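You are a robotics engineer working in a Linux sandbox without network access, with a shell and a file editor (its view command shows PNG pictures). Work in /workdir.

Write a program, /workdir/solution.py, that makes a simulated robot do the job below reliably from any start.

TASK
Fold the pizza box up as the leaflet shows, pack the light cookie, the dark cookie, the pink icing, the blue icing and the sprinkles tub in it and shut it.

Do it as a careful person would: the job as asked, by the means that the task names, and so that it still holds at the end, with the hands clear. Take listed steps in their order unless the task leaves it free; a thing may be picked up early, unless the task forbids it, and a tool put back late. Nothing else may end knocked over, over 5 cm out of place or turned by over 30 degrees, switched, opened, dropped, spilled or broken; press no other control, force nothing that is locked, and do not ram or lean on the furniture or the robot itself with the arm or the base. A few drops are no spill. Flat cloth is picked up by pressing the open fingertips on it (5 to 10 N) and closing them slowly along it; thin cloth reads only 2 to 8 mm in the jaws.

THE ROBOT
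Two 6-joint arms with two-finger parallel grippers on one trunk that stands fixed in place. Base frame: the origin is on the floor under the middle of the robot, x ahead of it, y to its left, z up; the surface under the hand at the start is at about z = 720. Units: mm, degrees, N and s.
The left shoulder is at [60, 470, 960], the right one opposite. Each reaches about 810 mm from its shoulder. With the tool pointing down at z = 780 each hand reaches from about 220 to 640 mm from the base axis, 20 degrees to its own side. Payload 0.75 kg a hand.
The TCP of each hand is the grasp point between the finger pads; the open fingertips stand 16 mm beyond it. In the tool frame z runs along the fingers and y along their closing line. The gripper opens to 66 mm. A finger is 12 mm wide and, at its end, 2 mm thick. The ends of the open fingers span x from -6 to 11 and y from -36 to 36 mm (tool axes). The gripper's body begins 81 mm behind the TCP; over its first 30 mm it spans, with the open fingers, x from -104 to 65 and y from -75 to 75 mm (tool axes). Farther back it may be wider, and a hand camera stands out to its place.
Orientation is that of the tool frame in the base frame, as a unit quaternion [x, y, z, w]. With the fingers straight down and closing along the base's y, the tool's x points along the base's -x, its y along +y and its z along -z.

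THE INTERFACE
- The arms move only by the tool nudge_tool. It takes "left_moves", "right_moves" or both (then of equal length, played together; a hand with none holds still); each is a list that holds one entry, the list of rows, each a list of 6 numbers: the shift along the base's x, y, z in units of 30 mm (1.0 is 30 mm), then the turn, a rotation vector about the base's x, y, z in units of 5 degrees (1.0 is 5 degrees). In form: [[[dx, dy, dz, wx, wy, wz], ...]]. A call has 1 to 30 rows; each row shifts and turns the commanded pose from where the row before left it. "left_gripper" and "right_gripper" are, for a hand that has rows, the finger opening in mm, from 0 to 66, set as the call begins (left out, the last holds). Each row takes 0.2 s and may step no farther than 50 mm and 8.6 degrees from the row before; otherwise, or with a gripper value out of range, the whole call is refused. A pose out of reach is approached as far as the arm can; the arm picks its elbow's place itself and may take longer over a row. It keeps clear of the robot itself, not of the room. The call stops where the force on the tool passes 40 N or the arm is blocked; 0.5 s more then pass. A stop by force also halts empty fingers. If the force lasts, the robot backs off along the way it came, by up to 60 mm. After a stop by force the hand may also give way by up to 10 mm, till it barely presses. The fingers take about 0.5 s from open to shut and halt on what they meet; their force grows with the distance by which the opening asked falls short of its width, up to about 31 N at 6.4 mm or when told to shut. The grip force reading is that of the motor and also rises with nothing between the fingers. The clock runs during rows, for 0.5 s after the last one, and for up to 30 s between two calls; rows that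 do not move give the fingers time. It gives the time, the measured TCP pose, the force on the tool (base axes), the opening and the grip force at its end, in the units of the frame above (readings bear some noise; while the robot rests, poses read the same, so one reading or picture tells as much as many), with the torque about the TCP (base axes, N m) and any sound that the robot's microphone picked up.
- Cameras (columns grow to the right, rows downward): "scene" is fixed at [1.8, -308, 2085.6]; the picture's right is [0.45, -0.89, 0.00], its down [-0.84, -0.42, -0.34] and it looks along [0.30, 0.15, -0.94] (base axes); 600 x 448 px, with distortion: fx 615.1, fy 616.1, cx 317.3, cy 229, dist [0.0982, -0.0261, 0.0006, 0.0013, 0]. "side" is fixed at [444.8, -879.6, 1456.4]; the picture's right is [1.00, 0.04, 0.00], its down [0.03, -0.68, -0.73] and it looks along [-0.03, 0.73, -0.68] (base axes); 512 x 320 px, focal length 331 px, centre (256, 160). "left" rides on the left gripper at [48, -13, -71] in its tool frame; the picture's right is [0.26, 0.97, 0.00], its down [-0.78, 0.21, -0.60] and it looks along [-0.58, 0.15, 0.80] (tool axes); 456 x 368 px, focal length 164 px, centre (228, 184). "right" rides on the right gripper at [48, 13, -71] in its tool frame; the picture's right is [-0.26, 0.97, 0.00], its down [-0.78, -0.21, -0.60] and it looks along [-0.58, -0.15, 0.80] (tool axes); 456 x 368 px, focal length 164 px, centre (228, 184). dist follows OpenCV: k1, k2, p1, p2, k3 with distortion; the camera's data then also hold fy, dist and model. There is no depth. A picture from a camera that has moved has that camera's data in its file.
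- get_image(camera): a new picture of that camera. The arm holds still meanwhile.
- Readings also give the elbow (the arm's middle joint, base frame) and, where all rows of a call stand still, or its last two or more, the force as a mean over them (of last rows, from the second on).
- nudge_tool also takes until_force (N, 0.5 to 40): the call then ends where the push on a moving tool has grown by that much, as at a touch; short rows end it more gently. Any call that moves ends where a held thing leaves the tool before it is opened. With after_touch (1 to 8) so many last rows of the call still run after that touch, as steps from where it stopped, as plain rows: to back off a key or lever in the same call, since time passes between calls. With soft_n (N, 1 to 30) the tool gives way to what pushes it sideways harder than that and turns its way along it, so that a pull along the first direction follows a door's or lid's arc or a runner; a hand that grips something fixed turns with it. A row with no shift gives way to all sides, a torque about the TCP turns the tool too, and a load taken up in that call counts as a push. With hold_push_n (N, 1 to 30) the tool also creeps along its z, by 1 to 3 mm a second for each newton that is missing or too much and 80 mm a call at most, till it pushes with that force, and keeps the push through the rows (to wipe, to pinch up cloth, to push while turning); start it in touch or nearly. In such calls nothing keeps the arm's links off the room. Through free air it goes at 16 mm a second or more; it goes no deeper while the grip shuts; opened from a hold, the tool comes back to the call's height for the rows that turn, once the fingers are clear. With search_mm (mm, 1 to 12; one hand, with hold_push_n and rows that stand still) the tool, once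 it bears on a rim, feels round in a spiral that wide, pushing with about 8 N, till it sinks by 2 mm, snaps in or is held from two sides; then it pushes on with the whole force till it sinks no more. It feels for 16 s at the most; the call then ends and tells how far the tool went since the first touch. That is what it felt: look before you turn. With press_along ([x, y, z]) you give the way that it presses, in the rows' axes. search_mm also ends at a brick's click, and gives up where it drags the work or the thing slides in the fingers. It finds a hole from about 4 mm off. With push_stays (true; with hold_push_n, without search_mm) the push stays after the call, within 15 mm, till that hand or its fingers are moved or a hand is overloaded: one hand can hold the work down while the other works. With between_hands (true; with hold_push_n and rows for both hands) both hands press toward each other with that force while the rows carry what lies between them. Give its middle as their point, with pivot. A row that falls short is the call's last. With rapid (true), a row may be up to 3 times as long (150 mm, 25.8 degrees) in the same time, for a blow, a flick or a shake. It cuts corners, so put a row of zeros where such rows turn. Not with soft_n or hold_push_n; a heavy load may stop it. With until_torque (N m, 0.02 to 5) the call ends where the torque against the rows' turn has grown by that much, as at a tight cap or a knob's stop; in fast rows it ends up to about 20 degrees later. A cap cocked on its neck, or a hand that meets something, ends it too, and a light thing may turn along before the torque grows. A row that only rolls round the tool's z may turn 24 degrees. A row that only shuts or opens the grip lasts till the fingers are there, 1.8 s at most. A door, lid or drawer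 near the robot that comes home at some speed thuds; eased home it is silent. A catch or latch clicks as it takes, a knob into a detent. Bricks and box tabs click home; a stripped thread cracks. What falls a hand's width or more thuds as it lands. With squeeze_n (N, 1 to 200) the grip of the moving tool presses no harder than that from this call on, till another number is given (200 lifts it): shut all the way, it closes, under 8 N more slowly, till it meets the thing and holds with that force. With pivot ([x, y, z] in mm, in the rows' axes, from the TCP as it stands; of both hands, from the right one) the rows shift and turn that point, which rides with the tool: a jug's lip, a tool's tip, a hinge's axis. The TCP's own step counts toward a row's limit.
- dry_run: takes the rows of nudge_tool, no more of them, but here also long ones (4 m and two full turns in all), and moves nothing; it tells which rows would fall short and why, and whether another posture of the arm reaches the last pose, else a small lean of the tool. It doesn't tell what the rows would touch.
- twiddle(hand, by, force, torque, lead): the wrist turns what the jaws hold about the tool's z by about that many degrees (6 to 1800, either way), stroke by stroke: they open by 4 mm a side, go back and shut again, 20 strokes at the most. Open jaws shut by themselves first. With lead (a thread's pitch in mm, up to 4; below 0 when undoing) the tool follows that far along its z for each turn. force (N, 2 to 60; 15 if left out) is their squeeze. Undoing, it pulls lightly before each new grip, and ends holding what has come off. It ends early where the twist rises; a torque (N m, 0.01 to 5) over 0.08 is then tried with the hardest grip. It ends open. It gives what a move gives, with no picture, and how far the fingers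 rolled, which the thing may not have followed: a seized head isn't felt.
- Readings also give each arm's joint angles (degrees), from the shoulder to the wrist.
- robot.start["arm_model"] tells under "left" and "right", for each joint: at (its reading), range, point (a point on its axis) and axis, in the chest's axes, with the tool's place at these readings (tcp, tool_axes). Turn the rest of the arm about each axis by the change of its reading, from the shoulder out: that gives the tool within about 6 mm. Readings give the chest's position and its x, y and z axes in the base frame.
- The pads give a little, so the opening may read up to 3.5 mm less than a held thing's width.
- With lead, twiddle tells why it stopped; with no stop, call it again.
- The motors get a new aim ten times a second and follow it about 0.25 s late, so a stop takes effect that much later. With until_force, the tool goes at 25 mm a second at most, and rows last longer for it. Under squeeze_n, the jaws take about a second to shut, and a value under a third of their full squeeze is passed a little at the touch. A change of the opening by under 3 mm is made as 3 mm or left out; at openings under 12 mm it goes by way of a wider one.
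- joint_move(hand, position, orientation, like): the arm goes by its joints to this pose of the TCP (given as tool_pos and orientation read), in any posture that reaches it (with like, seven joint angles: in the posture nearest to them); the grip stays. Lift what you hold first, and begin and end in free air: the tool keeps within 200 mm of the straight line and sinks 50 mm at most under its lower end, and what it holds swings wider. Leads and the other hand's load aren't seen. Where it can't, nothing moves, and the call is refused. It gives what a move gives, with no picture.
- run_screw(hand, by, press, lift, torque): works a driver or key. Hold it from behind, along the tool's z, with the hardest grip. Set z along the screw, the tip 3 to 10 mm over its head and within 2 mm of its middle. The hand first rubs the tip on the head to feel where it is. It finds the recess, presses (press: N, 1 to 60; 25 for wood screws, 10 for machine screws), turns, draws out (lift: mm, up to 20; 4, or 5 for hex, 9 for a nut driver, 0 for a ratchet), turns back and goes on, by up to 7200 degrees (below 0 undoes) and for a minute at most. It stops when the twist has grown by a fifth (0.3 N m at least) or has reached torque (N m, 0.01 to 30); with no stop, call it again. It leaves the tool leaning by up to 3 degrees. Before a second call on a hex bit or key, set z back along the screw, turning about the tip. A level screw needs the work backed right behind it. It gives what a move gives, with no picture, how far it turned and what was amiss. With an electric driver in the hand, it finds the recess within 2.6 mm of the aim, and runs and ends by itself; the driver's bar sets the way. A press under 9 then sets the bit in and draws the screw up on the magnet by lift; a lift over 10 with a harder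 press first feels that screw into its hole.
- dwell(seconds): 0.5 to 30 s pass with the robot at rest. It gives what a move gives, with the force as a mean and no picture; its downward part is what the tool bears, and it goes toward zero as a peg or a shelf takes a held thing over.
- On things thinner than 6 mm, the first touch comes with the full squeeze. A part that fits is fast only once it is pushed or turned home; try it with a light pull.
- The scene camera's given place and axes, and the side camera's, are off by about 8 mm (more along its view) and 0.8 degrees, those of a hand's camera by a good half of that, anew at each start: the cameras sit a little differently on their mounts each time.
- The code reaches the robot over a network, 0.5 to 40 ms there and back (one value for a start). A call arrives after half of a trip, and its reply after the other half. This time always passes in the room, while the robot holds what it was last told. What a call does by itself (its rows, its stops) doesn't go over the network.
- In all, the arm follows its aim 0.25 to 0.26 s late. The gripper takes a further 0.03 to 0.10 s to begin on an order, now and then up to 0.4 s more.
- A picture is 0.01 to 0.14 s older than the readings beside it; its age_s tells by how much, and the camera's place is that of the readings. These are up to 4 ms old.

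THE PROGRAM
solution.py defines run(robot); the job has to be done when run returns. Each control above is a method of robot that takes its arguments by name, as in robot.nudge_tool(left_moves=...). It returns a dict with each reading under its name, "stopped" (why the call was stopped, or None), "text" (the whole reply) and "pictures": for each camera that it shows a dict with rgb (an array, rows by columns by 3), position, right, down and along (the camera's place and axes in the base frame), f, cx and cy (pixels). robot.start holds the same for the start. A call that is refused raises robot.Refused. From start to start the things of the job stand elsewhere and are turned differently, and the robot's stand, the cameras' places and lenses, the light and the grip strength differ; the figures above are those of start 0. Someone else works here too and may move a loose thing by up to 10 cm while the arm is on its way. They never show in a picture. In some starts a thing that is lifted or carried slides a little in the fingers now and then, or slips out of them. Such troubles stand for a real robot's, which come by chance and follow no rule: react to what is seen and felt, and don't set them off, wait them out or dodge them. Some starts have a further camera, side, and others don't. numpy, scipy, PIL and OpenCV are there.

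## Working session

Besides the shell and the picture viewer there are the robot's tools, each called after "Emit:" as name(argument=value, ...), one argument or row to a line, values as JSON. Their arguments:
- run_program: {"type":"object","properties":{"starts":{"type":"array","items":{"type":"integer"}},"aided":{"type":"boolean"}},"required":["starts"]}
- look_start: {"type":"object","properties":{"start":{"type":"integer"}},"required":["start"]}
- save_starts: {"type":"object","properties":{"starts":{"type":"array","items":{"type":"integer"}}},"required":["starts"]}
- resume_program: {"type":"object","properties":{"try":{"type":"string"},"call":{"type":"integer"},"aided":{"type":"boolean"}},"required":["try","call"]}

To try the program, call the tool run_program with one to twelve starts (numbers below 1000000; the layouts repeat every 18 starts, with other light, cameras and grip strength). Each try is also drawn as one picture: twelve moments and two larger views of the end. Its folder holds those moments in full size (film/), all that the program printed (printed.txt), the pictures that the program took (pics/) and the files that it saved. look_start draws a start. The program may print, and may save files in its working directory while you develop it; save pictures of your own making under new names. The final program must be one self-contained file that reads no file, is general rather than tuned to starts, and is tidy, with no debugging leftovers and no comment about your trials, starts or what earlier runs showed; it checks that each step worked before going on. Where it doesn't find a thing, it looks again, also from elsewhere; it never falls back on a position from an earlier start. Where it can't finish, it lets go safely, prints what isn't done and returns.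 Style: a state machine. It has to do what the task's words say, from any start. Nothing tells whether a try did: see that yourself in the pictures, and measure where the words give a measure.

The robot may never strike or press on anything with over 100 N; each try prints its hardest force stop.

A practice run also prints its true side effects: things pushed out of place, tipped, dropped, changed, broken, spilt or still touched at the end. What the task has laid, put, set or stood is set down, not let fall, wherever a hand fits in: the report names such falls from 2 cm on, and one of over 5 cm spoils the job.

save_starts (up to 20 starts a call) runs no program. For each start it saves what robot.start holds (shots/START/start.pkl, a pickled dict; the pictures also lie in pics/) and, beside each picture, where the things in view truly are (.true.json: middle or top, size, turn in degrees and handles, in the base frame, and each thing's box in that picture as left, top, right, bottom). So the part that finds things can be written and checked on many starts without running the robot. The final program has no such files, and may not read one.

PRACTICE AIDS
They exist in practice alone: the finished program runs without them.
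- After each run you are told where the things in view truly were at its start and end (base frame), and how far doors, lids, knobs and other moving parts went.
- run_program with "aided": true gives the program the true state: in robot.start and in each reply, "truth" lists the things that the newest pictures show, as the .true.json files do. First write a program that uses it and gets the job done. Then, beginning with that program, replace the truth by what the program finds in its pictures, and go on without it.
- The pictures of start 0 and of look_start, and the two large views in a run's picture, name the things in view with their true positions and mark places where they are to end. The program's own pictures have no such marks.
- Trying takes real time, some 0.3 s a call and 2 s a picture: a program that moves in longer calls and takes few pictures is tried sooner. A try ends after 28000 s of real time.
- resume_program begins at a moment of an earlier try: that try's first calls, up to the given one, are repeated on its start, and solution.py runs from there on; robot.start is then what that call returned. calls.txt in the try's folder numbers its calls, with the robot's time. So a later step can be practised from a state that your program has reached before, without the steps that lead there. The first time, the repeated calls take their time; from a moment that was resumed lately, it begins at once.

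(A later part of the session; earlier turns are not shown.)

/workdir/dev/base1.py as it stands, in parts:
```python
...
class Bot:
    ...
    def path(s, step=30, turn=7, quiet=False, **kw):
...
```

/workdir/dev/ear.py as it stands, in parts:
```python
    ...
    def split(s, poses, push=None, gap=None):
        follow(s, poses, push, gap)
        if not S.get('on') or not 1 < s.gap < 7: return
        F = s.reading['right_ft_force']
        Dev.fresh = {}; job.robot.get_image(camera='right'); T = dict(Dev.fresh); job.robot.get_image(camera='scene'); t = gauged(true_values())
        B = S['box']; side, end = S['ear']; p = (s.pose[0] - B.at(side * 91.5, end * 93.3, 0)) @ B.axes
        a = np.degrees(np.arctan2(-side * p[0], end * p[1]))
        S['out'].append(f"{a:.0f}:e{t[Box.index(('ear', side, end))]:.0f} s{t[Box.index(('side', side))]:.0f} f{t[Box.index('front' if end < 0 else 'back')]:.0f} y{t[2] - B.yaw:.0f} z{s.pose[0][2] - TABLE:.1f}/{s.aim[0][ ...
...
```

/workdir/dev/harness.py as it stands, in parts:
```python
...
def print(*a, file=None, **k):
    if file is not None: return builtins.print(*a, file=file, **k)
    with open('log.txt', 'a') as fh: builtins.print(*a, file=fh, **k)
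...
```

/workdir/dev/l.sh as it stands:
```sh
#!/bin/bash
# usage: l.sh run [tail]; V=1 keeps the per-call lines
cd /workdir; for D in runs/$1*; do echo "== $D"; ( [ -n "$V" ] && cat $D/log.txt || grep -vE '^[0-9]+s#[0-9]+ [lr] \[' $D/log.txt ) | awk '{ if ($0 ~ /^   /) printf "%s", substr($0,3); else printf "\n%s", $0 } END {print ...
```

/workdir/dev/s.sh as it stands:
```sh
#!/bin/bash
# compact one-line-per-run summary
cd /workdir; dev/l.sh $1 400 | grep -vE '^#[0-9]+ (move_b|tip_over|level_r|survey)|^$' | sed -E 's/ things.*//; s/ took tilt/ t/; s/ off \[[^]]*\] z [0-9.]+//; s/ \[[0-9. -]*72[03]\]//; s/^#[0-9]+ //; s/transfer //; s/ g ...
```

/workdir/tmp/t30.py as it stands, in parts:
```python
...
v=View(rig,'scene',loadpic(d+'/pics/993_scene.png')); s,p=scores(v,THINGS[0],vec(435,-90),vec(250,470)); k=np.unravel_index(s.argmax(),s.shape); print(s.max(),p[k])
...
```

```bash
cd /workdir; dev/s.sh 077 | cut -c1-1900
```

```text
== runs/077_start0;lift_side 1;sides: the fingers missed the ear m[6 -4 -3] sN=0(-5) eNf=-0(-2);lift_side 1 m[-12 -23 -12] sN=74(-1) eNf=-0(+0);stand_side 1 m[-1 1 0] sN=86(-1) eNf=-8(+2) eNb=-8(+1);lift_side -1 m[-9 -22 9] sF=75(+0) eFf=-1(+1);stand_side -1 m[3 -2 0] sF=86(-0) eFf=-8(+1) eFb=-9(+1);fold_ear 1 -1 m[-1 0 0] sN=87(-0) eNf=91(-0);fold_ear -1 -1 m[4 1 1] sF=87(+0) eFf=90(+2);fold_ear 1 1 m[-2 2 2] sN=87(-1) eNb=90(+2);fold_ear -1 1 m[4 3 -2] sF=87(+0) eFb=90(+2);raise_front m[1 -2 0] fr=50(+3);roll_front m[7 -6 -1] fr=52(+0) ri=57(-1) in=16(+4);lock_front;STOP 1 slip;STOP 1 slip;heard: click, click m[1 -2 1] fr=90(+3) ri=80(+3) in=100(+5) eNf=90(-4) eFf=90(-5);fold_wing -1 m[3 4 0] ri=80(+4) fl=-1(-5) wF=89(-1);fold_wing 1 m[2 -4 1] fl=-1(-4) wN=90(-1);fold_flap m[-3 3 0] fl=69(+1);left light t 26 g53.7 m[-8 -2 1];left dark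 t 0 g52.5 m[-1 -1 0];left pink t 35 g40.8 m[-1 -1 0];left blue t 26 g41.1 m[-1 -1 0];left sprinkles t 14 g41.1 m[1 -1 0];shut_lid m[3 1 0] ba=90(-1) li=90(+1) fl=90(-20);press_lid m[0 -1 0] ba=90(-0) li=92(+0) fl=88(-18);end done cpu 141;
== runs/077_start1;lift_side 1 m[-19 -7 -9] sN=71(-1) eNf=0(+0);stand_side 1 m[-3 5 0] sN=86(-1) eNf=-8(+1) eNb=-8(+1);lift_side -1 m[-26 -4 -2] sF=45(+2) eFf=-1(-2);stand_side 1 m[4 -2 0] sN=86(-0) eNf=-8(+1) eNb=-8(+1);stand_side -1 m[9 -4 1] sF=78(-1) eFf=-1(+1) eFb=0(-2);stand_side -1 m[1 -1 0] sF=86(-1) eFf=-8(+1) eFb=-8(-1);fold_ear 1 -1 m[1 0 -1] sN=86(+0) eNf=90(-0);fold_ear -1 -1 m[8 -4 4] sF=87(-0) eFf=89(-0);fold_ear 1 1 m[-3 2 3] sN=87(-0) eNb=90(+3);fold_ear -1 1 m[3 2 -1] sF=87(-0) eFb=91(+3);raise_front m[2 0 0] fr=50(+2);roll_front m[3 -11 1] fr=52(+1) ri=57(-5) in=20(+5);lock_front;STOP 1 slip;heard: click, click m[3 -1 0] fr=90(+1) ri=79(+2) in=100(+5) eNf=90(+9) eFf=90(-10);fold_wing -1 m[4 4 0] fl=-1(-6) wF=89(-1);fold_wing 1 m[-1 0 0] fl=2(-4) wN=90(-1);fold_flap m[0 1 0] fl=68(-0);left light t 26 g51.8 m[-8 -2 1];left dark t 0 g52.1 m[0 -1 0];left pink t 35 g41.3 m[0 -1 0];left blue t 26 g40.5 m[1 -3 0];left sprinkles t 14 g41.0 m[1 0 0];shut_lid m[4 13 0] in=92(+4) ba=90(+0) li=92(-3) fl=88(+9);press_lid m[0 -2 0] in=92(+4) ba=89(-0) li=93(-0) fl=87(+11);end done cpu 139;
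== runs/077_start11;lift_side 1;STOP 1 (right hand): the force on the tool passed its limit at 40 N (the reading;sides: the right hand was stopped m[38 -31 2] sN=50(-2) eNf=1(+0);stand_side 1 m[-6 1 0] sN=77(-1) eNf=0(+0) eNb=0(+1);stand_side 1 m[0 1 0] sN=86(-1) eNf=-6(+1) eNb=-7(+1);lift_side -1 m[-24 27 -6] sF=26(+3) eFf=-1(-2);lift_side -1 m[-11 10 -3] sF=79(+1) eFf=1(-0);stand_side -1 m[0 1 0] sF=86(-1) eFf=-7(+1) eFb=-7(+0);fold_ear 1 -1 m[0 -1 0] sN=86(-0) eNf=91(-0);fold_ear -1 -1 m[3 1 0] sF=86(-1) eFf=91(+2);fold_ear 1 1 m[-1 2 2] sN=86(-0) eNb=90(+1);fold_ear -1 1 m[5 3 -2] sF=86(-0) eFb=90(+2);raise_front m[1 -1 0] fr=50(+3);roll_front m[6 -7 0] fr=52(+2) ri=57(-10) in=17(+9);lock_front;heard: click, click m[3 1 0] fr=90(+2) ri=79(+4) in=100(-4) eNf=90(-5) eFf=90(-5);fold_wing -1 m[15 13 -2] ri=80(+5) fl=-9(+1) wF=90(-1);fold_wing 1 m[1 -1 0] fl=-18(-0) wN=90(-1);fold_flap m[0 -1 0] fl=68(-0);right light t 26 g50.8 m[1 0 0];right dark t 0 g52.9 m[1 0 0];right pink t 35 g41.3 m[1 0 0];right blue t 14 g41.3 m[1 0 0];right sprinkles t 35 g41.3 m[7 1 0];shut_lid m[0 0 1] ba=90(-1) li=90(+1) fl=90(-18);press_lid m[-1 -2 0] ba=90(-1) li=93(+1) fl=88(-17);end done cpu 139;
== runs/077_start12;lift_side 1 m[0 -16 -6] sN=74(-0) eNf=-1(+0);stand_side 1 m[-1 0 0] sN=87(-0) eNf=-9(+0) eNb=-10(+1);lift_side -1 m[-21 -9 0] sF=48(+1) eFf=-1(-1);stand_side -1 m[7 -5 1] sF=78(+0) eFf=-1(+0) eFb=0(-1);stand_side -1 m[1 -3 0] sF=86(-0) eFf=-8(+1) eFb=-8(-2);fold_ear 1 -1 m[0 -1 -1] sN=87(-0) eNf=90(+1);fold_ear -1 -1 m[3 1 1] sF=87(-0) eFf=91(+1);fold_ear 1 1 m[-1 4 3] sN=87(-1) eNb=90(+3);fold_ear -1 1 m[3 2 -1] sF=87(-0) eFb=90(+4);raise_front m[0 0 0] fr=50(+3);roll_front m[6 -6 0] fr=52(+2) ri=57(-5) in=17(+5);lock_front;STOP 1 slip;heard: click, click m[0 2 1] fr=90(+2) ri=80(-2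) in=99(+7) eNf=90(+11) eFf=90(+11);fold_wing -1 m[4 2 0] ri=80(+4) fl=1(-4) wF=90(-2);fold_wing 1 m[-4 -2 1] ri=80(+5) fl=0(-4) wN=90(-1);fold_flap;fold_flap m[1 -2 0] ri=80(+5) fl=68(+1);left light t 0 g52.5;STOP 15 (left hand): the held thing left the tool; the commanded pose is now the;packing: the left hand has lost its hold;end packing cpu 108;
== runs/077_start13;lift_side 1 m[-2 -17 -9] sN=74(-0) eNf=-0(+0);stand_side 1 m[-1 1 -1] sN=86(+0) eNf=-8(+1) eNb=-8(+1);lift_side -1 m[-12 -3 -3] sF=75(+0) eFf=1(+0);stand_side -1 m[2 0 0] sF=86(-0) eFf=-7(+1) eFb=-8(-2);fold_ear 1 -1 m[1 -3 -2] sN=87(+0) eNf=90(-1);fold_ear -1 -1 m[5 -4 3] sF=86(+0) eFf=89(+0);fold_ear 1 1 m[-2 3 2] sN=87(-0) eNb=90(+2);fold_ear -1 1 m[5 2 -1] sF=86(+1) eFb=91(+2);raise_front m[-2 -1 0] fr=50(+1);roll_front m[4 -5 -1] fr=52(+0) ri=57(-3) in=15(+4);lock_front;heard: click, click m[5 2 -1] fr=90(+1) ri=80(+0) in=99(+6) eNf=90(+9) eFf=90(+8);fold_wing -1 m[4 4 1] fl=1(-11) wF=91(+1);fold_wing 1 m[1 -2 1] fl=-2(-6) wN=90(-2);fold_flap m[-2 0 0] fl=68(+0);left light t 26 g53.5 m[-8 -2 1];left dark t 0 g52.6 m[-1 0 0];left pink t 35 g40.6 m[-1 0 0];left blue t 26 g41.0 m[-1 0 0];left sprinkles t 14 g41.3 m[0 0 0];shut_lid m[1 6 0] ba=87(+0) li=94(-0) fl=86(+13);press_lid m[-1 -1 0] ba=88(-0) li=95(-0) fl=85(+15);end done cpu 138;
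== runs/077_start14;lift_side 1 m[5 -7 -2] sN=74(-0) eNf=1(+0);stand_side 1 m[-2 1 0] sN=85(+0) eNf=-6(+1) eNb=-6(+1);lift_side -1;sides: the fingers missed the ear m[-5 6 -1] sF=20(+0) eFf=-1(-1);lift_side -1 m[-34 13 -1] sF=23(+3) eFf=-1(-3);lift_side -1;sides: the fingers missed the ear m[-3 1 0] sF=30(-0) eFf=-1(-2);lift_side -1;sides: the fingers missed the ear m[0 0 0] sF=32(-3) eFf=-1(-1);lift_side -1;sides: the fingers missed the ear m[1 1 0] sF=32(-2) eFf=-1(-1);lift_side -1;sides: the fingers missed the ear m[3 2 0] sF=32(+0) eFf=-2(-3);lift_side -1 m[-5 -5 -1] sF=75(+1) eFf=1(-1);stand_side -1 m[2 1 -1] sF=86(+0) eFf=-8(+0) eFb=-8(+1);fold_ear 1 -1 m[0 -3 -2] sN=85(+1) eNf=90(-0);fold_ear -1 -1 m[4 1 0] sF=87(-0) eFf=91(+0);fold_ear 1 1 m[-2 1 1] sN=85(+1) eNb=90(+1);fold_ear -1 1 m[3 2 -3] sF=87(+0) eFb=90(+1);raise_front m[-2 -1 -1] fr=50(+3);roll_front m[4 -5 -1] fr=52(-1) ri=57(-4) in=16(+5);lock_front;heard: click, click m[4 0 0] fr=90(+2) ri=80(+1) in=99(-1) eNf=90(-7) eFf=90(-8);fold_wing -1 m[18 8 -4] fl=-2(-4) wF=89(-2);fold_wing 1 m[-1 0 0] fl=2(-4) wN=91(+0);fold_flap m[0 -1 0] fl=68(-1);right light t 35 g51.0 m[-5 -5 0];right dark t 14 g53.2;STOP 5 slip;packing: the right hand has lost its hold;end packing cpu 134;
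== runs/077_start15;lift_side 1 m[-18 0 -6] sN=79(+0) eNf=1(+0);stand_side 1 m[2 0 0] sN=86(+1) eNf=-6(+1) eNb=-6(+2);lift_side -1 m[-12 4 5] sF=50(-1) eFf=-1(+0);stand_side -1 m[7 -5 0] sF=77(-1) eFf=-1(+1) eFb=0(-2);stand_side -1 m[1 0 0] sF=86(-1) eFf=-7(+1) eFb=-7(-1);fold_ear 1 -1 m[-1 0 0] sN=86(+1) eNf=91(-1);fold_ear -1 -1 m[9 -6 4] sF=86(-1) eFf=88(-1);fold_ear 1 1 m[-2 1 2] sN=86(+1) eNb=90(+1);fold_ear -1 1 m[4 4 -3] sF=86(-0) eFb=90(+2);raise_front m[0 -2 0] fr=50(+1);roll_front m[5 -30 -1] fr=52(+0) ri=57(-23) in=23(+26);lock_front;STOP 1 slip;heard: click, click m[1 0 0] fr=90(-0) ri=80(+4) in=99(+4) eNf=90(+9) eFf=90(+9);fold_wing -1 m[11 6 -2] fl=-10(-4) wF=89(-2);fold_wing 1 m[-5 0 0] fl=-0(-3) wN=90(-1);fold_flap m[-1 1 0] fl=68(-0);right light t 14 g49.9 m[0 -1 0];right dark t 0 g52.6 m[-2 -2 1];right pink t 26 g41.4 m[1 -2 -1] eFb=86(+4);right blue t 14 g41.1 m[0 -1 0] eFb=86(+4);right sprinkles t 26 g41.1 m[8 3 0] eFb=86(+4);shut_lid m[0 -1 0] ba=88(+1) li=92(-1) fl=88(-16);press_lid m[-1 -1 0] ba=88(+1) li=94(-1) fl=86(-15);end done cpu 127;
== runs/077_start16;lift_side 1 m[2 -13 -5] sN=71(-2) eNf=-1(+1);stand_side 1 m[-2 3 1] sN=86(-1) eNf=-6(+1) eNb=-6(+1);lift_side -1 m[-30 4 -5] sF=53(+2) eFf=1(-1);stand_side 1 m[4 0 1] sN=86(-2) eNf=-8(+1) eNb=-9(+1);stand_side -1 m[8 -5 1] sF=77(-0) eFf=0(+1) eFb=0(-1);stand_side -1 m[2 0 1] sF=86(-1) eFf=-6(+1) eFb=-7(-0);fold_ear 1 -1 m[2 -3 -1] sN=87(+0) eNf=90(-1);fold_ear -1 -1 m[10 -2 3] sF=86(-1) eFf=89(-0);fold_ear 1 1 m[-3 3 4] sN=87(-1) eNb=89(+2);fold_ear -1 1 m[7 8 -5] sF=86(-0) eFb=88(+1);raise_front m[3 0 0] fr=50(+2) wF=0(+5);roll_front m[6 -8 0] fr=52(+0) ri=57(-5) in=17(+6) wF=0(+5);lock_front;STOP 1 slip;heard: click, click m[5 -1 1] fr=90(+1) ri=80(-1) in=99(+7) eNf=90(-10) eFf=90(-8) wF=0(+5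);fold_wing -1 m[17 7 -3] fl=-11(-2) wF=89(-1);fold_wing 1 m[1 -3 0] fl=-23(-1) wN=89(-2);fold_flap m[-1 2 0] fl=68(-0);right light t 26 g53.3 m[1 0 0];right dark t 14 g53.3 m[1 1 0];right pink t 35 g41.4 m[7 -2 1] eFb=83(+5);right blue t 26 g41.4 m[1 0 1] eFb=83(+5);right sprinkles t 35 g41.0 m[8 2 0] eFb=83(+5);shut_lid m[2 4 1] ba=90(+1) li=91(-0) fl=89(+12);press_lid m[-1 -1 0] ba=90(+0) li=92(-1) fl=88(+13);end done cpu 141;
== runs/077_start17;lift_side 1 m[13 -5 5] sN=42(+1) eNf=-1(-2);stand_side 1 m[-8 1 0] sN=78(+1) eNf=-1(+0) eNb=0(+2);stand_side 1 m[0 0 0] sN=86(+0) eNf=-6(+1) eNb=-6(+2);lift_side -1 m[34 4 2] sF=65(-1) eFf=1(-1);stand_side -1 m[8 -3 1] sF=76(-1) eFf=0(-0) eFb=0(-2);stand_side -1 m[2 1 1] sF=86(-0) eFf=-8(+0) eFb=-8(-1);fold_ear 1 -1 m[0 1 0] sN=86(+1) eNf=91(-1);fold_ear -1 -1 m[9 -6 5] sF=86(-1) eFf=88(-0);fold_ear 1 1 m[-5 0 2] sN=86(+9) eNb=90(+2);fold_ear -1 1 m[2 -2 0] sN=86(+8) sF=87(-0) eFb=91(+4);raise_front m[0 -1 0] fr=50(+1) sN=86(+8) eFb=91(+4);roll_front m[2 -11 0] fr=52(+1) ri=58(-23) in=23(+25) sN=86(+8);lock_front;STOP 1 slip;heard: click, click m[1 1 0] fr=90(+0) ri=80(+4) in=99(+3) eNf=90(-3) eFf=90(+9);fold_wing -1 m[3 5 0] fl=-2(-10) wF=89(-1);fold_wing 1 m[-2 1 0] fl=1(-6) wN=91(-0);fold_flap m[-1 2 0] in=92(+4) fl=68(+2);left light t 26 g52.8 m[-7 -2 0] in=92(+4);left dark t 14 g51.9 m[-1 0 1] in=92(+4);left pink t 35 g40.9 m[2 0 0] in=92(+4);left blue t 26 g65.9;packing: the blue has been mm[2 0 0] fl=68(+1);left blue t 26 g41.0 m[1 -1 0];left sprinkles t 14 g65.9;packing: the sprinkles has been mm[1 0 0] fl=68(+1);left sprinkles t 14 g65.9;packing: the sprinkles has been mm[1 -1 0] fl=68(+0);left sprinkles t 14 g65.9;packing: the sprinkles has been mm[1 -1 0] fl=68(-0);left sprinkles t 14 g65.9;packing: the sprinkles has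 been mm[0 -1 0] fl=68(+0);left sprinkles t 14 g65.9;packing: the sprinkles has been mm[1 -1 0] fl=68(-0);left sprinkles t 14 g65.9;packing: the sprinkles has been mm[1 -1 0] fl=68(-1);left sprinkles t 14 g65.9;packing: the sprinkles has been mm[0 -1 0] fl=68(-0);left sprinkles t 14 g65.9;packing: the sprinkles has been mm[1 -1 0] fl=68(-0);left sprinkles t 14 g65.9;packing: the sprinkles has been mm[1 -1 0] fl=68(-1);left sprinkles t 14 g65.9;packing: the sprinkles has been mm[1 -1 0] fl=68(-1);left sprinkles t 14 g65.9;pack
== runs/077_start2;lift_side 1 m[19 -15 6] sN=53(-1) eNf=1(-0);stand_side 1 m[-8 -1 0] sN=78(-1) eNf=-0(-0) eNb=0(+1);stand_side 1 m[0 -1 0] sN=86(-0) eNf=-8(+1) eNb=-8(+6);lift_side -1 m[-2 1 -1] eNb=-8(+6) sF=45(+2) eFf=-1(-3);stand_side -1 m[9 -4 0] eNb=-8(+6) sF=78(+0) eFf=-1(+1) eFb=0(-1);stand_side -1 m[1 -2 0] eNb=-8(+6) sF=87(+0) eFf=-9(+0) eFb=-9(-0);fold_ear 1 -1 m[-1 1 0] sN=87(+0) eNf=91(-0) eNb=-8(+5);fold_ear -1 -1 m[6 -1 2] eNb=-8(+5) sF=87(-0) eFf=90(+1);fold_ear 1 1 m[-1 4 3] sN=87(-0) eNb=90(+3);fold_ear -1 1 m[6 7 -4] sF=87(+0) eFb=89(+2) wF=0(+4);raise_front m[0 -1 0] fr=50(+3) wF=0(+5);roll_front m[6 -10 0] fr=52(-0) ri=57(+1) in=19(+0) wF=0(+5);lock_front;STOP 1 slip;heard: click, click m[1 -1 0] fr=90(+2) ri=80(-24) in=99(+8) eNf=90(-7) eFf=90(-7) wF=0(+5);fold_wing -1 m[1 2 1] fl=-1(-3) wF=89(-2);fold_wing 1 m[-2 0 0] fl=1(-6) wN=91(-0);fold_flap m[0 0 1] fl=68(+0);right light t 26 g51.2;STOP 10 (right hand): the held thing left the tool; the commanded pose is now th;packing: the right hand has lost its hold;end packing cpu 113;
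== runs/077_start3;lift_side 1 m[6 -6 0] sN=74(+0) eNf=1(+1);stand_side 1 m[-1 2 0] sN=87(+0) eNf=-9(+1) eNb=-9(+1);lift_side -1 m[-43 5 -6] sF=46(+2) eFf=-1(-2);stand_side -1 m[8 -5 1] sF=78(-1) eFf=-1(+1) eFb=0(-0);stand_side -1 m[-1 -1 0] sF=86(-1) eFf=-8(+2) eFb=-8(-1);fold_ear 1 -1 m[-1 0 -1] sN=87(+0) eNf=90(-0);fold_ear -1 -1 m[6 2 1] sF=86(-0) eFf=90(-0);fold_ear 1 1 m[-3 2 2] sN=87(+0) eNb=90(+3);fold_ear -1 1 m[3 1 0] sF=87(-0) eFb=91(+2);raise_front m[-1 1 0] fr=50(+2);roll_front m[3 -9 0] fr=52(+2) ri=57(-2) in=19(+2);lock_front m[8 -8 0] fr=52(+0) ri=28(+12) in=14(-11) eNf=90(+1) eFf=90(+1);roll_front;front_wall: the fingers missed the card m[-1 -2 0] fr=52(-0) ri=28(+12) in=14(-11) eNf=90(-1) eFf=90(+2);roll_front;front_wall: the fingers missed the card m[-1 -2 0] fr=52(+1) ri=28(+12) in=14(-13) eNf=90(+1) eFf=90(+1);roll_front;front_wall: the fingers missed the card m[-1 -2 0] fr=52(+1) ri=28(+12) in=14(-12) eNf=90(+1) eFf=90(-0);roll_front;front_wall: the fingers missed the card m[-1 -2 0] fr=52(+1) ri=28(+12) in=14(-11) eNf=90(+0) eFf=90(-0);roll_front;front_wall: the fingers missed the card m[-1 -2 0] fr=52(+1) ri=28(+13) in=14(-13) eNf=90(+1) eFf=90(+2);roll_front;front_wall: the fingers missed the card m[-1 -2 0] fr=52(+1) ri=28(+13) in=14(-13) eNf=90(+1) eFf=90(+1) wF=0(+4);roll_front;front_wall: the fingers missed the card;Not done: front_wall, back_wall, wings, flap, packing, lid;end front_wall cpu 184;
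== runs/077_start5;lift_side 1;STOP 16 (right hand): the held thing left the tool; the commanded pose is now th;sides: the right hand has lost its hold m[24 -47 -14] sN=68(-0) eNf=-1(+0);stand_side 1 m[-6 2 0] sN=86(+0) eNf=-7(+1) eNb=-7(+1);lift_side -1 m[13 0 1] sF=80(-1) eFf=1(+1);stand_side -1 m[-1 -2 0] sF=86(-0) eFf=-8(+2) eFb=-8(-1);fold_ear 1 -1 m[-1 -1 0] sN=86(+1) eNf=91(-1);fold_ear -1 -1 m[6 -1 2] sF=86(-0) eFf=89(+2);fold_ear 1 1 m[-5 4 3] sN=86(+0) eNb=89(+2);fold_ear -1 1 m[1 2 -2] sF=87(-0) eFb=90(+3);raise_front m[-4 -2 -1] fr=50(+2);roll_front m[3 -9 0] fr=52(-0) ri=57(-4) in=18(+6);lock_front;STOP 1 slip;heard: click, click m[1 -1 0] fr=90(+2) ri=80(+1) in=99(+9) eNf=90(-5) eFf=90(-5);fold_wing -1 m[15 14 -3] ri=80(+5) fl=-4(-7) wF=90(-1);fold_wing 1 m[-4 0 0] fl=0(-6) wN=90(+0);fold_flap m[1 -4 0] fl=68(+1);left light t 0 g50.3 m[-1 -1 0];right light t 0 g50.3 m[-1 -1 0];right dark t 26 g52.9 m[-2 10 -3];left pink t 14 g41.1 m[-1 -1 0];right pink t 0 g40.3 m[5 -3 -1];right blue t 35 g41.4 m[-1 -1 0];left sprinkles t 35 g40.0 m[-1 -2 0];right sprinkles t 0 g40.3 m[2 -1 0];shut_lid m[1 -4 0] ba=90(-0) li=91(-1) fl=89(-1);press_lid m[1 -2 0] ba=89(-0) li=93(+0);end done cpu 142;
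```

```bash
cd /workdir && for s in 2 12 14; do echo "== $s"; tail -n 17 runs/077_start$s/log.txt | cut -c1-170; tail -n 25 runs/077_start$s/stops.txt | grep -iE "stopped|heard|finger|left the" | tail -5 | cut -c1-300; done
```

```text
== 2
1054s#620 r [  51 -352   59] e [ 1 -1  0] F [-10 -17  -8] g  65.8 0.0 
1055s#621 r [  51 -351   59] e [1 0 0] F [ -9 -17  -6] g  65.8 0.0 
1056s#622 r [  50 -350   60] e [0 1 1] F [ -7 -16  -5] g 66.0 65.8 0.0 
1057s#624 r [  51 -353   31] e [ 1  0 -1] F [ 7 16  6] g  65.8 0.0 
1058s#625 r [  51 -354   32] e [ 1 -1  0] F [-10 -19  -8] g  65.8 0.1 
1059s#626 r [  52 -353   31] e [ 1  0 -1] F [ -9 -19  -7] g 66.0 65.8 0.0 
1060s#628 r [  52 -352   31] e [ 0  0 -1] F [-10 -20  -7] g  65.8 0.0 
1061s#629 r [  53 -353   12] e [ 0 -1  0] F [3 7 6] g  65.8 0.0 
1063s#630 r [  52 -355    8] e [-1 -3  7] F [ 8 15 10] g  65.8 0.3 
1063s#631 r [  54 -351   12] e [ 1  1 -1] F [ -9 -17  -8] g  65.8 0.1 
1067s#632 r [  55 -350   14] e [2 2 1] F [ -7 -13  -1] g 0.0 51.2 3.6 
   took tilt 26 gap 51.2 off [1.1 2.7] z 13.8
1068s#633 r [  55 -351   44] e [ 2  1 -1] F [ -6 -12  -8] g  51.2 3.8 
1071s#634 r [  48 -238   44] e [  12 -278  -11] F [0 1 0] g  28.9 0.0 
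1071s#634 STOP 10 (right hand): the held thing left the tool; the commanded pose is now th
packing: the right hand has lost its hold
1077s#637 end packing cpu 113
left_finger_gap: 0.0
left_finger_force: 25.4
right_finger_gap: 28.9
right_finger_force: 0.0
stopped in row 10 (right hand): the held thing left the tool; the commanded pose is now the measured one
== 12
1014s#620 transfer left light cookie [325. -10. 720.]
1017s#621 l [   9 -595  266] e [ 2 -3  1] F [-5  3  0] g 66.0 66.0 0.2 
1020s#624 l [ -32 -417   59] e [-1  1  0] F [ 7 -9  3] g 66.0 66.0 0.1 
1022s#626 l [ -31 -418   31] e [ 0  1 -1] F [-4  4  4] g  66.0 0.1 
1022s#627 l [ -31 -418   32] e [0 0 0] F [-10  11  -7] g  66.0 0.0 
1023s#628 l [ -30 -419   33] e [ 0 -1  1] F [ 3 -4 -8] g  66.0 0.0 
1024s#629 l [ -30 -419   32] e [0 0 0] F [ 11 -12   3] g  66.0 0.0 
1025s#630 l [ -31 -417   11] e [-1  1 -1] F [ 10 -10   5] g  66.0 0.0 
1026s#631 l [ -32 -416    4] e [-1  2  3] F [ 8 -7 10] g  66.0 0.1 
1027s#632 l [ -31 -417   10] e [-1  1  1] F [-10  11  -8] g  66.0 0.1 
1030s#633 l [ -30 -418   11] e [1 0 2] F [-7  7 -2] g 0.0 52.5 3.2 
   took tilt 0 gap 52.5 off [1.4 0.5] z 10.9
1032s#634 l [ -31 -417   43] e [-1  1  2] F [-5  4 -8] g  52.5 3.4 
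1036s#635 l [  36 -287   38] e [-17 -33   0] F [ 1 -1  1] g  30.6 0.1 
1036s#635 STOP 15 (left hand): the held thing left the tool; the commanded pose is now the
packing: the left hand has lost its hold
1041s#638 end packing cpu 108
left_finger_gap: 30.6
left_finger_force: 0.1
right_finger_gap: 29.9
right_finger_force: 0.1
stopped in row 15 (left hand): the held thing left the tool; the commanded pose is now the measured one
== 14
1236s#764 r [  14 -304   29] e [ 1  2 -3] F [2 4 4] g  66.0 0.1 
1236s#765 r [  13 -305   31] e [ 0  2 -1] F [13 20  2] g  66.0 0.1 
1237s#766 r [  12 -306   31] e [ 0  1 -1] F [13 20  4] g  66.0 0.1 
1238s#767 r [  12 -306   32] e [-1  0  0] F [10 16  3] g 66.0 66.0 0.1 
1239s#769 r [  12 -306   32] e [-1  1  0] F [13 21  3] g  66.0 0.1 
1239s#770 r [  15 -309   32] e [ 2 -2  0] F [ 9 16  4] g  66.0 0.2 
1240s#771 r [  14 -309   32] e [ 1 -1  0] F [14 21  3] g  66.0 0.0 
1241s#772 r [  12 -308   32] e [0 0 0] F [14 19  2] g  66.0 0.0 
1242s#773 r [  11 -308   12] e [-1  0  0] F [10 16  5] g  66.0 0.2 
1244s#774 r [  10 -309    6] e [-2 -2  5] F [12 19  8] g  65.9 0.0 
1244s#775 r [  11 -306   10] e [-1  1  0] F [-13 -21  -9] g  66.0 0.0 
1248s#776 r [  12 -306   12] e [0 1 2] F [-3 -6  0] g 0.0 53.2 3.0 
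   took tilt 14 gap 53.2 off [ 0.  -0.9] z 12.2
1250s#777 r [  12 -306   44] e [-1  2  1] F [4 7 0] g  33.9 0.1 
1250s#777 STOP 5 (right hand): the held thing left the tool; the commanded pose is now the
packing: the right hand has lost its hold
1256s#780 end packing cpu 134
left_finger_gap: 0.0
left_finger_force: 21.2
right_finger_gap: 33.9
right_finger_force: 0.1
stopped in row 5 (right hand): the held thing left the tool; the commanded pose is now the measured one
```

```bash
cd /workdir && for s in 3 0; do echo "== $s"; awk '/lock_front/{f=1} f{print; n++} n>24{exit}' runs/077_start$s/log.txt | cut -c1-150; done; grep -n -A12 "transfer left sprinkles" runs/077_start17/log.txt | head -30 | cut -c1-200
```

```text
== 3
740s#438 lock_front
747s#439 r [ 61 288 234] e [-2  3  4] F [-5  3 -3] g 64.0 65.9 0.1 
748s#440 r [ 62 286 270] e [-1  1  0] F [ 1  0 -9] g  65.9 0.0 
752s#443 r [  -1 -128   70] e [-1  1  1] F [-3 -2  5] g  65.9 0.0 
753s#444 r [  -1 -107   60] e [-1  0 -1] F [-14  -8  -5] g  65.9 0.1 
756s#445 r [  1 -85  33] e [ 1  1 -2] F [-5 -3  6] g  65.9 0.0 
756s#446 r [ -2 -76  35] e [-2  1 -1] F [-14  -4  -6] g 43.890875821987805 44.2 0.2 
758s#447 r [ -2 -77  30] e [-2  0 -2] F [0 1 6] g 41.44089399737135 41.0 0.0 
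758s#448 r [ -1 -79  24] e [-1  0 -2] F [9 4 5] g 38.169849711376976 38.1 0.0 
760s#449 r [ -1 -82  20] e [-1 -1 -2] F [11  6  5] g 34.63765973817874 34.9 0.0 
760s#450 r [  0 -84  18] e [ 0 -1 -1] F [9 5 7] g 30.588866149046954 31.0 0.2 
762s#451 r [  0 -86  14] e [ 0 -1 -2] F [11  3  7] g 26.10227410575974 25.9 0.2 
763s#452 r [ -1 -88  14] e [-1  0  0] F [13  6  8] g 21.265210019016774 21.4 2.1 
764s#453 r [ -2 -88  15] e [-2  2  3] F [ 7  6 15] g 16.171821839187714 19.5 20.0 
766s#454 r [ -8 -92  24] e [-6  1  8] F [2 3 1] g 0.0 2.6 32.4 
767s#455 r [ -7 -95  24] e [-5 -2  8] F [-3 -1 -2] g 0.0 1.9 33.1 
768s#456 r [ -8 -97  25] e [-6 -4  9] F [-4 -1 -1] g 40.0 40.0 0.4 
769s#457 r [ -6 -96  79] e [ 1 -1  0] F [ 2  0 -9] g  40.0 0.0 
   moved [ 8 -8  0] err [ 1.   1.5 -0.2] fr=52(+0) ri=28(+12) in=14(-11) eNf=90(+1) eFf=90(+1)
776s#465 roll_front
front_wall: the fingers missed the card
   moved [-1 -2  0] err [ 0.9  1.6 -0.2] fr=52(-0) ri=28(+12) in=14(-11) eNf=90(-1) eFf=90(+2)
805s#483 roll_front
front_wall: the fingers missed the card
   moved [-1 -2  0] err [ 0.9  1.7 -0.1] fr=52(+1) ri=28(+12) in=14(-13) eNf=90(+1) eFf=90(+1)
== 0
714s#445 lock_front
720s#446 r [ 51 295 235] e [-2  3  5] F [-2  1 -4] g 64.0 66.0 0.0 
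721s#447 r [ 53 293 270] e [0 2 0] F [ 1  0 -7] g  66.0 0.1 
725s#450 r [  -1 -129   68] e [-1  1  0] F [-3 -3  6] g  66.0 0.0 
727s#451 r [  -1 -110   62] e [-1 -1  1] F [-13  -8  -4] g  66.0 0.0 
730s#452 r [  0 -87  36] e [ 0 -1  1] F [-5 -4 12] g  66.0 0.1 
730s#453 r [ -1 -76  36] e [-1  0  0] F [-13  -6  -4] g 43.890875821987805 46.2 6.1 
731s#454 r [ -2 -77  34] e [-2  0  3] F [ 8  6 14] g 41.44089399737142 43.2 6.6 
732s#455 r [ -2 -79  28] e [-2  0  2] F [11  6 12] g 38.16984971137698 38.1 1.1 
734s#456 r [ -1 -81  21] e [-1  0 -1] F [ 2  2 -1] g 34.637659738178755 34.5 1.4 
734s#456 STOP 1 (right hand): the held thing left the tool; the commanded pose is now the
735s#457 r [  1 -81  16] e [ 1  1 -2] F [-6 -1  5] g 30.588866149046954 28.8 1.8 
736s#458 r [  1 -83  13] e [ 1  2 -3] F [10  6  7] g 26.102274105759715 25.2 1.0 
737s#459 r [  1 -86  11] e [ 1  1 -3] F [2 0 0] g 21.26521001901681 18.6 22.6 
737s#459 STOP 1 (right hand): the held thing left the tool; the commanded pose is now the
738s#460 r [  1 -88  11] e [ 1  2 -1] F [10  3  2] g 16.17182183918772 18.9 14.7 
739s#461 r [  2 -93  11] e [ 0  0 -1] F [12  6  7] g 0.0 8.4 25.9 
740s#462 r [  2 -93  11] e [ 0  0 -1] F [12  5  7] g 0.0 8.4 26.6 
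741s#463 r [  2 -93  11] e [1 0 0] F [-13  -6  -4] g  8.4 27.3 
742s#464 r [  3 -93  11] e [2 0 0] F [-12  -5  -5] g  9.0 28.3 
743s#465 r [  3 -93  13] e [2 0 1] F [-12  -5   1] g  9.6 30.5 
743s#465 heard: click, click
744s#466 r [  3 -92  13] e [1 0 1] F [-6 -1 -4] g 40.0 39.6 0.1 
746s#467 r [  2 -93  66] e [ 1  0 -1] F [ 3  1 -8] g  39.6 0.0 
   moved [ 1 -2  1] err [-1.4  1.5 -0.3] fr=90(+3) ri=80(+3) in=100(+5) eNf=90(-4) eFf=90(-5)
378:1241s#781 transfer left sprinkles tub [398.9 -17.5 723. ]
379-1244s#782 l [ -24 -400  265] e [ 2 -2  0] F [-1  2 -4] g 66.0 65.9 0.0 
380-1247s#785 l [-170 -194   59] e [-2  2  0] F [ 8 -8  3] g 66.0 65.9 0.1 
381-   took tilt 14 gap 65.9 off [-13.1   3.4] z 58.5
382-packing: the sprinkles tub has been moved
383-   moved [1 0 0] err [-0.8  0.5 -0.2] ba=18(+1) li=-2(-3) fl=68(+1)
384-   things li[27 46]e[-1 -1] da[ 35 -28]e[ 0 -1] pi[-42  51]e[0 0] bl[-29   6]e[0 1] spe[2 4]
385:1259s#798 transfer left sprinkles tub [399.3 -17.2 723. ]
386-1266s#799 l [ -24 -399  266] e [ 1 -1  1] F [-5  2  0] g 66.0 65.9 0.1 
387-1270s#802 l [-169 -195   60] e [-1  1  1] F [-15  13  -6] g  65.9 0.1 
388-1270s#803 l [-169 -195   60] e [-1  1  1] F [-13  10  -6] g  65.9 0.0 
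389-1271s#804 l [-168 -195   60] e [0 2 1] F [-7  6 -6] g  65.9 0.0 
390-1272s#805 l [-168 -195   60] e [0 2 1] F [-6  6 -6] g 66.0 65.9 0.1 
391-   took tilt 14 gap 65.9 off [-11.4   2.6] z 60.0
392-packing: the sprinkles tub has been moved
393-   moved [ 1 -1  0] err [-0.6  0.6 -0.2] ba=18(+1) li=-2(-2) fl=68(+0)
394-   things li[27 46]e[-1 -1] da[ 35 -27]e[ 0 -1] pi[-42  51]e[0 0] bl[-29   6]e[0 1] spe[2 4]
395:1283s#818 transfer left sprinkles tub [399.5 -17.2 723. ]
396-1292s#819 l [ -23 -399  265] e [ 1 -1  0] F [-4  3 -1] g 66.0 65.9 0.0 
397-1295s#822 l [-167 -195   60] e [0 1 1] F [-15  13  -5] g  65.9 0.0 
398-1295s#823 l [-167 -195   60] e [0 1 1] F [-14  13  -6] g 66.0 65.9 0.1 
399-   took tilt 14 gap 65.9 off [-10.9   2.9] z 60.0
400-packing: the sprinkles tub has been moved
401-   moved [ 1 -1  0] err [-0.4  0.9 -0.3] ba=18(+1) li=-2(-2) fl=68(-0)
402-   things li[27 46]e[-1  0] da[ 36 -27]e[ 0 -1] pi[-42  51]e[0 0] bl[-29   6]e[0 1] spe[2 4]
403:1307s#836 transfer left sprinkles tub [399.8 -16.9 723. ]
404-1315s#837 l [ -22 -399  265] e [ 2 -1  0] F [-5  4  0] g 66.0 65.9 0.0 
405-1318s#840 l [-167 -194   58] e [ 0  2 -1] F [-15  14  -5] g  65.9 0.0 
406-1318s#841 l [-167 -195   61] e [0 1 2] F [-14  12  -7] g  65.9 0.0 
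407-1319s#842 l [-166 -196   61] e [1 0 2] F [ 8 -8  3] g  65.9 0.1 
```

```bash
cd /workdir && ls runs/077_start17/pics | tail -8; ls runs/077_start3/pics | sed -n '95,135p' | tr '\n' ' '; cat tmp/lib2.py | head -60; ls runs/077_start3/
```

```text
985_scene.json
985_scene.png
986_scene.json
986_scene.png
989_scene.json
989_scene.png
994_left.json
994_left.png
274_right.json 274_right.png 276_scene.json 276_scene.png 279_scene.json 279_scene.png 292_right.json 292_right.png 295_right.json 295_right.png 297_scene.json 297_scene.png 300_scene.json 300_scene.png 307_scene.json 307_scene.png 310_scene.json 310_scene.png 314_scene.json 314_scene.png 316_scene.json 316_scene.png 318_scene.json 318_scene.png 320_scene.json 320_scene.png 327_right.json 327_right.png 330_right.json 330_right.png 332_scene.json 332_scene.png 335_scene.json 335_scene.png 339_scene.json 339_scene.png 341_scene.json 341_scene.png 343_scene.json 343_scene.png 345_scene.json import sys, json, glob, pickle, time
def srcs(*names): return ''.join(open(f).read() for n in names for f in sorted(glob.glob(f'/workdir/src/{n}_*.py')))
def loadpic(f):
    import cv2
    d=json.load(open(f.replace('.png','.json'))); d['rgb']=cv2.imread(f)[:,:,::-1].copy(); return d
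def records(run):
    out=[]
    with open(glob.glob(f'/workdir/runs/{run}*/looks.pkl')[0],'rb') as f:
        while True:
            try: out.append(pickle.load(f))
            except EOFError: return out
def mkviews(r, G):
    import cv2, numpy as np
    rig=G['Rig'].__new__(G['Rig']); rig.values=r['rig'].copy(); rig.nominal=r['nominal']
    return [G['View'](rig,c,{**p,'rgb':cv2.imdecode(p['rgb'],1)},j) for c,p,j in r['views']]
def short(n): return n[:2] if isinstance(n, str) else n[0][0] + 'NF'[n[1] < 0] + ('' if len(n) < 3 else 'bf'[n[2] < 0])
calls.txt
film
film.png
log.txt
looks.pkl
pics
printed.txt
solution.py
state.pkl
steps.txt
```

```bash
cd /workdir && python3 - <<'EOF'
import cv2,glob,numpy as np,os
def pics(run,lo,hi,cam=None):
    fs=sorted(glob.glob(f'runs/{run}/pics/*.png'),key=lambda f:int(os.path.basename(f).split('_')[0]))
    return [f for f in fs if lo<=int(os.path.basename(f).split('_')[0])<=hi and (cam is None or cam in f)]
a=pics('077_start17',785,788,'left')+pics('077_start17',805,808,'left')
b=pics('077_start3',457,465,'right')
print(a,b)
ims=[cv2.imread(f) for f in (a[:2]+b[:2])]
cv2.imwrite('tmp/v.png',np.vstack([np.hstack(ims[:2]),np.hstack(ims[2:4])]))
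EOF
```

```text
[] []Traceback (most recent call last):
  File "<stdin>", line 9, in <module>
    return _nx.concatenate(arrs, 1, dtype=dtype, casting=casting)
           ~~~~~~~~~~~~~~~^^^^^^^^^^^^^^^^^^^^^^^^^^^^^^^^^^^^^^^
ValueError: need at least one array to concatenate
```

View /workdir/tmp/v.png

```text
The path /workdir/tmp/v.png does not exist. Please provide a valid path.
```

```bash
cd /workdir && cat > tmp/pics.py <<'EOF'
import cv2,glob,numpy as np,os,sys
def pics(run,lo,hi,cam=None):
    fs=sorted(glob.glob(f'/workdir/runs/{run}/pics/*.png'),key=lambda f:int(os.path.basename(f).split('_')[0]))
    return [f for f in fs if lo<=int(os.path.basename(f).split('_')[0])<=hi and (cam is None or cam in f)]
def sheet(fs,cols=2,out='/workdir/tmp/v.png'):
    ims=[cv2.resize(cv2.imread(f),(456,368)) for f in fs]
    while len(ims)%cols: ims.append(ims[0]*0)
    cv2.imwrite(out,np.vstack([np.hstack(ims[k:k+cols]) for k in range(0,len(ims),cols)]))
EOF
cd tmp; python3 - <<'EOF'
from pics import *
print([os.path.basename(f) for f in pics('077_start17',770,830)]); print([os.path.basename(f) for f in pics('077_start3',425,490)])
a=pics('077_start17',780,830,'left'); b=pics('077_start3',455,470,'right')
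sheet(a[:2]+b[:2])
EOF
```

```text
['770_left.png', '776_left.png', '782_right.png', '785_right.png', '787_scene.png', '788_scene.png', '791_scene.png', '796_left.png', '814_scene.png', '815_scene.png', '818_scene.png', '820_left.png', '826_right.png', '829_right.png']
['426_scene.png', '429_scene.png', '440_right.png', '443_right.png', '445_scene.png', '449_scene.png', '467_right.png', '471_right.png', '473_scene.png', '477_scene.png']
```

```bash
cd /workdir/tmp; python3 - <<'EOF'
from pics import *
sheet(pics('077_start17',796,796)+pics('077_start17',820,820)+pics('077_start3',440,443)+pics('077_start3',467,471))
EOF
```

```text
(no output)
```

View /workdir/tmp/v.png

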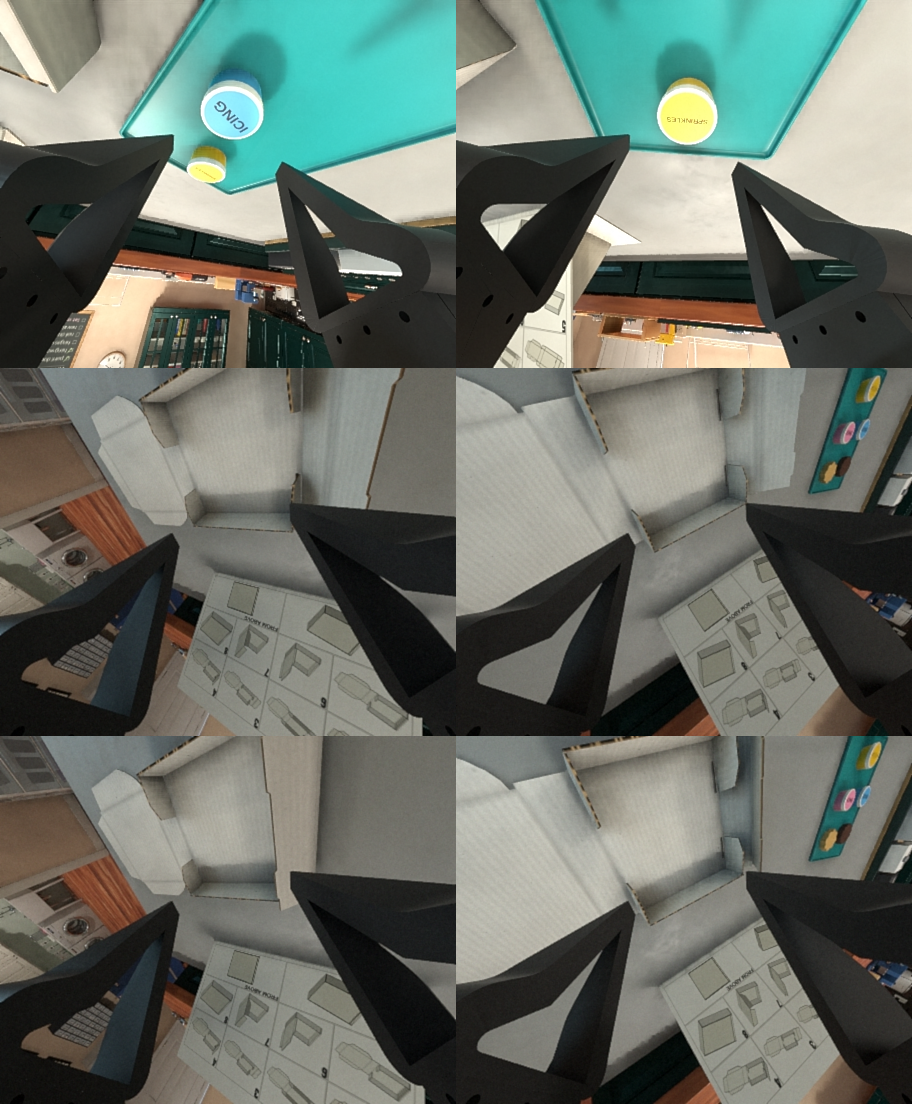

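```bash
cd /workdir/tmp; python3 - <<'EOF'
from pics import *
print([os.path.basename(f) for f in pics('077_start3',478,540)])
sheet(pics('077_start3',480,540,'right')[:2])
EOF
```

```text
['495_right.png', '498_right.png', '500_scene.png', '504_scene.png', '513_right.png', '516_right.png', '518_scene.png', '522_scene.png', '531_right.png', '534_right.png', '536_scene.png', '540_scene.png']
```

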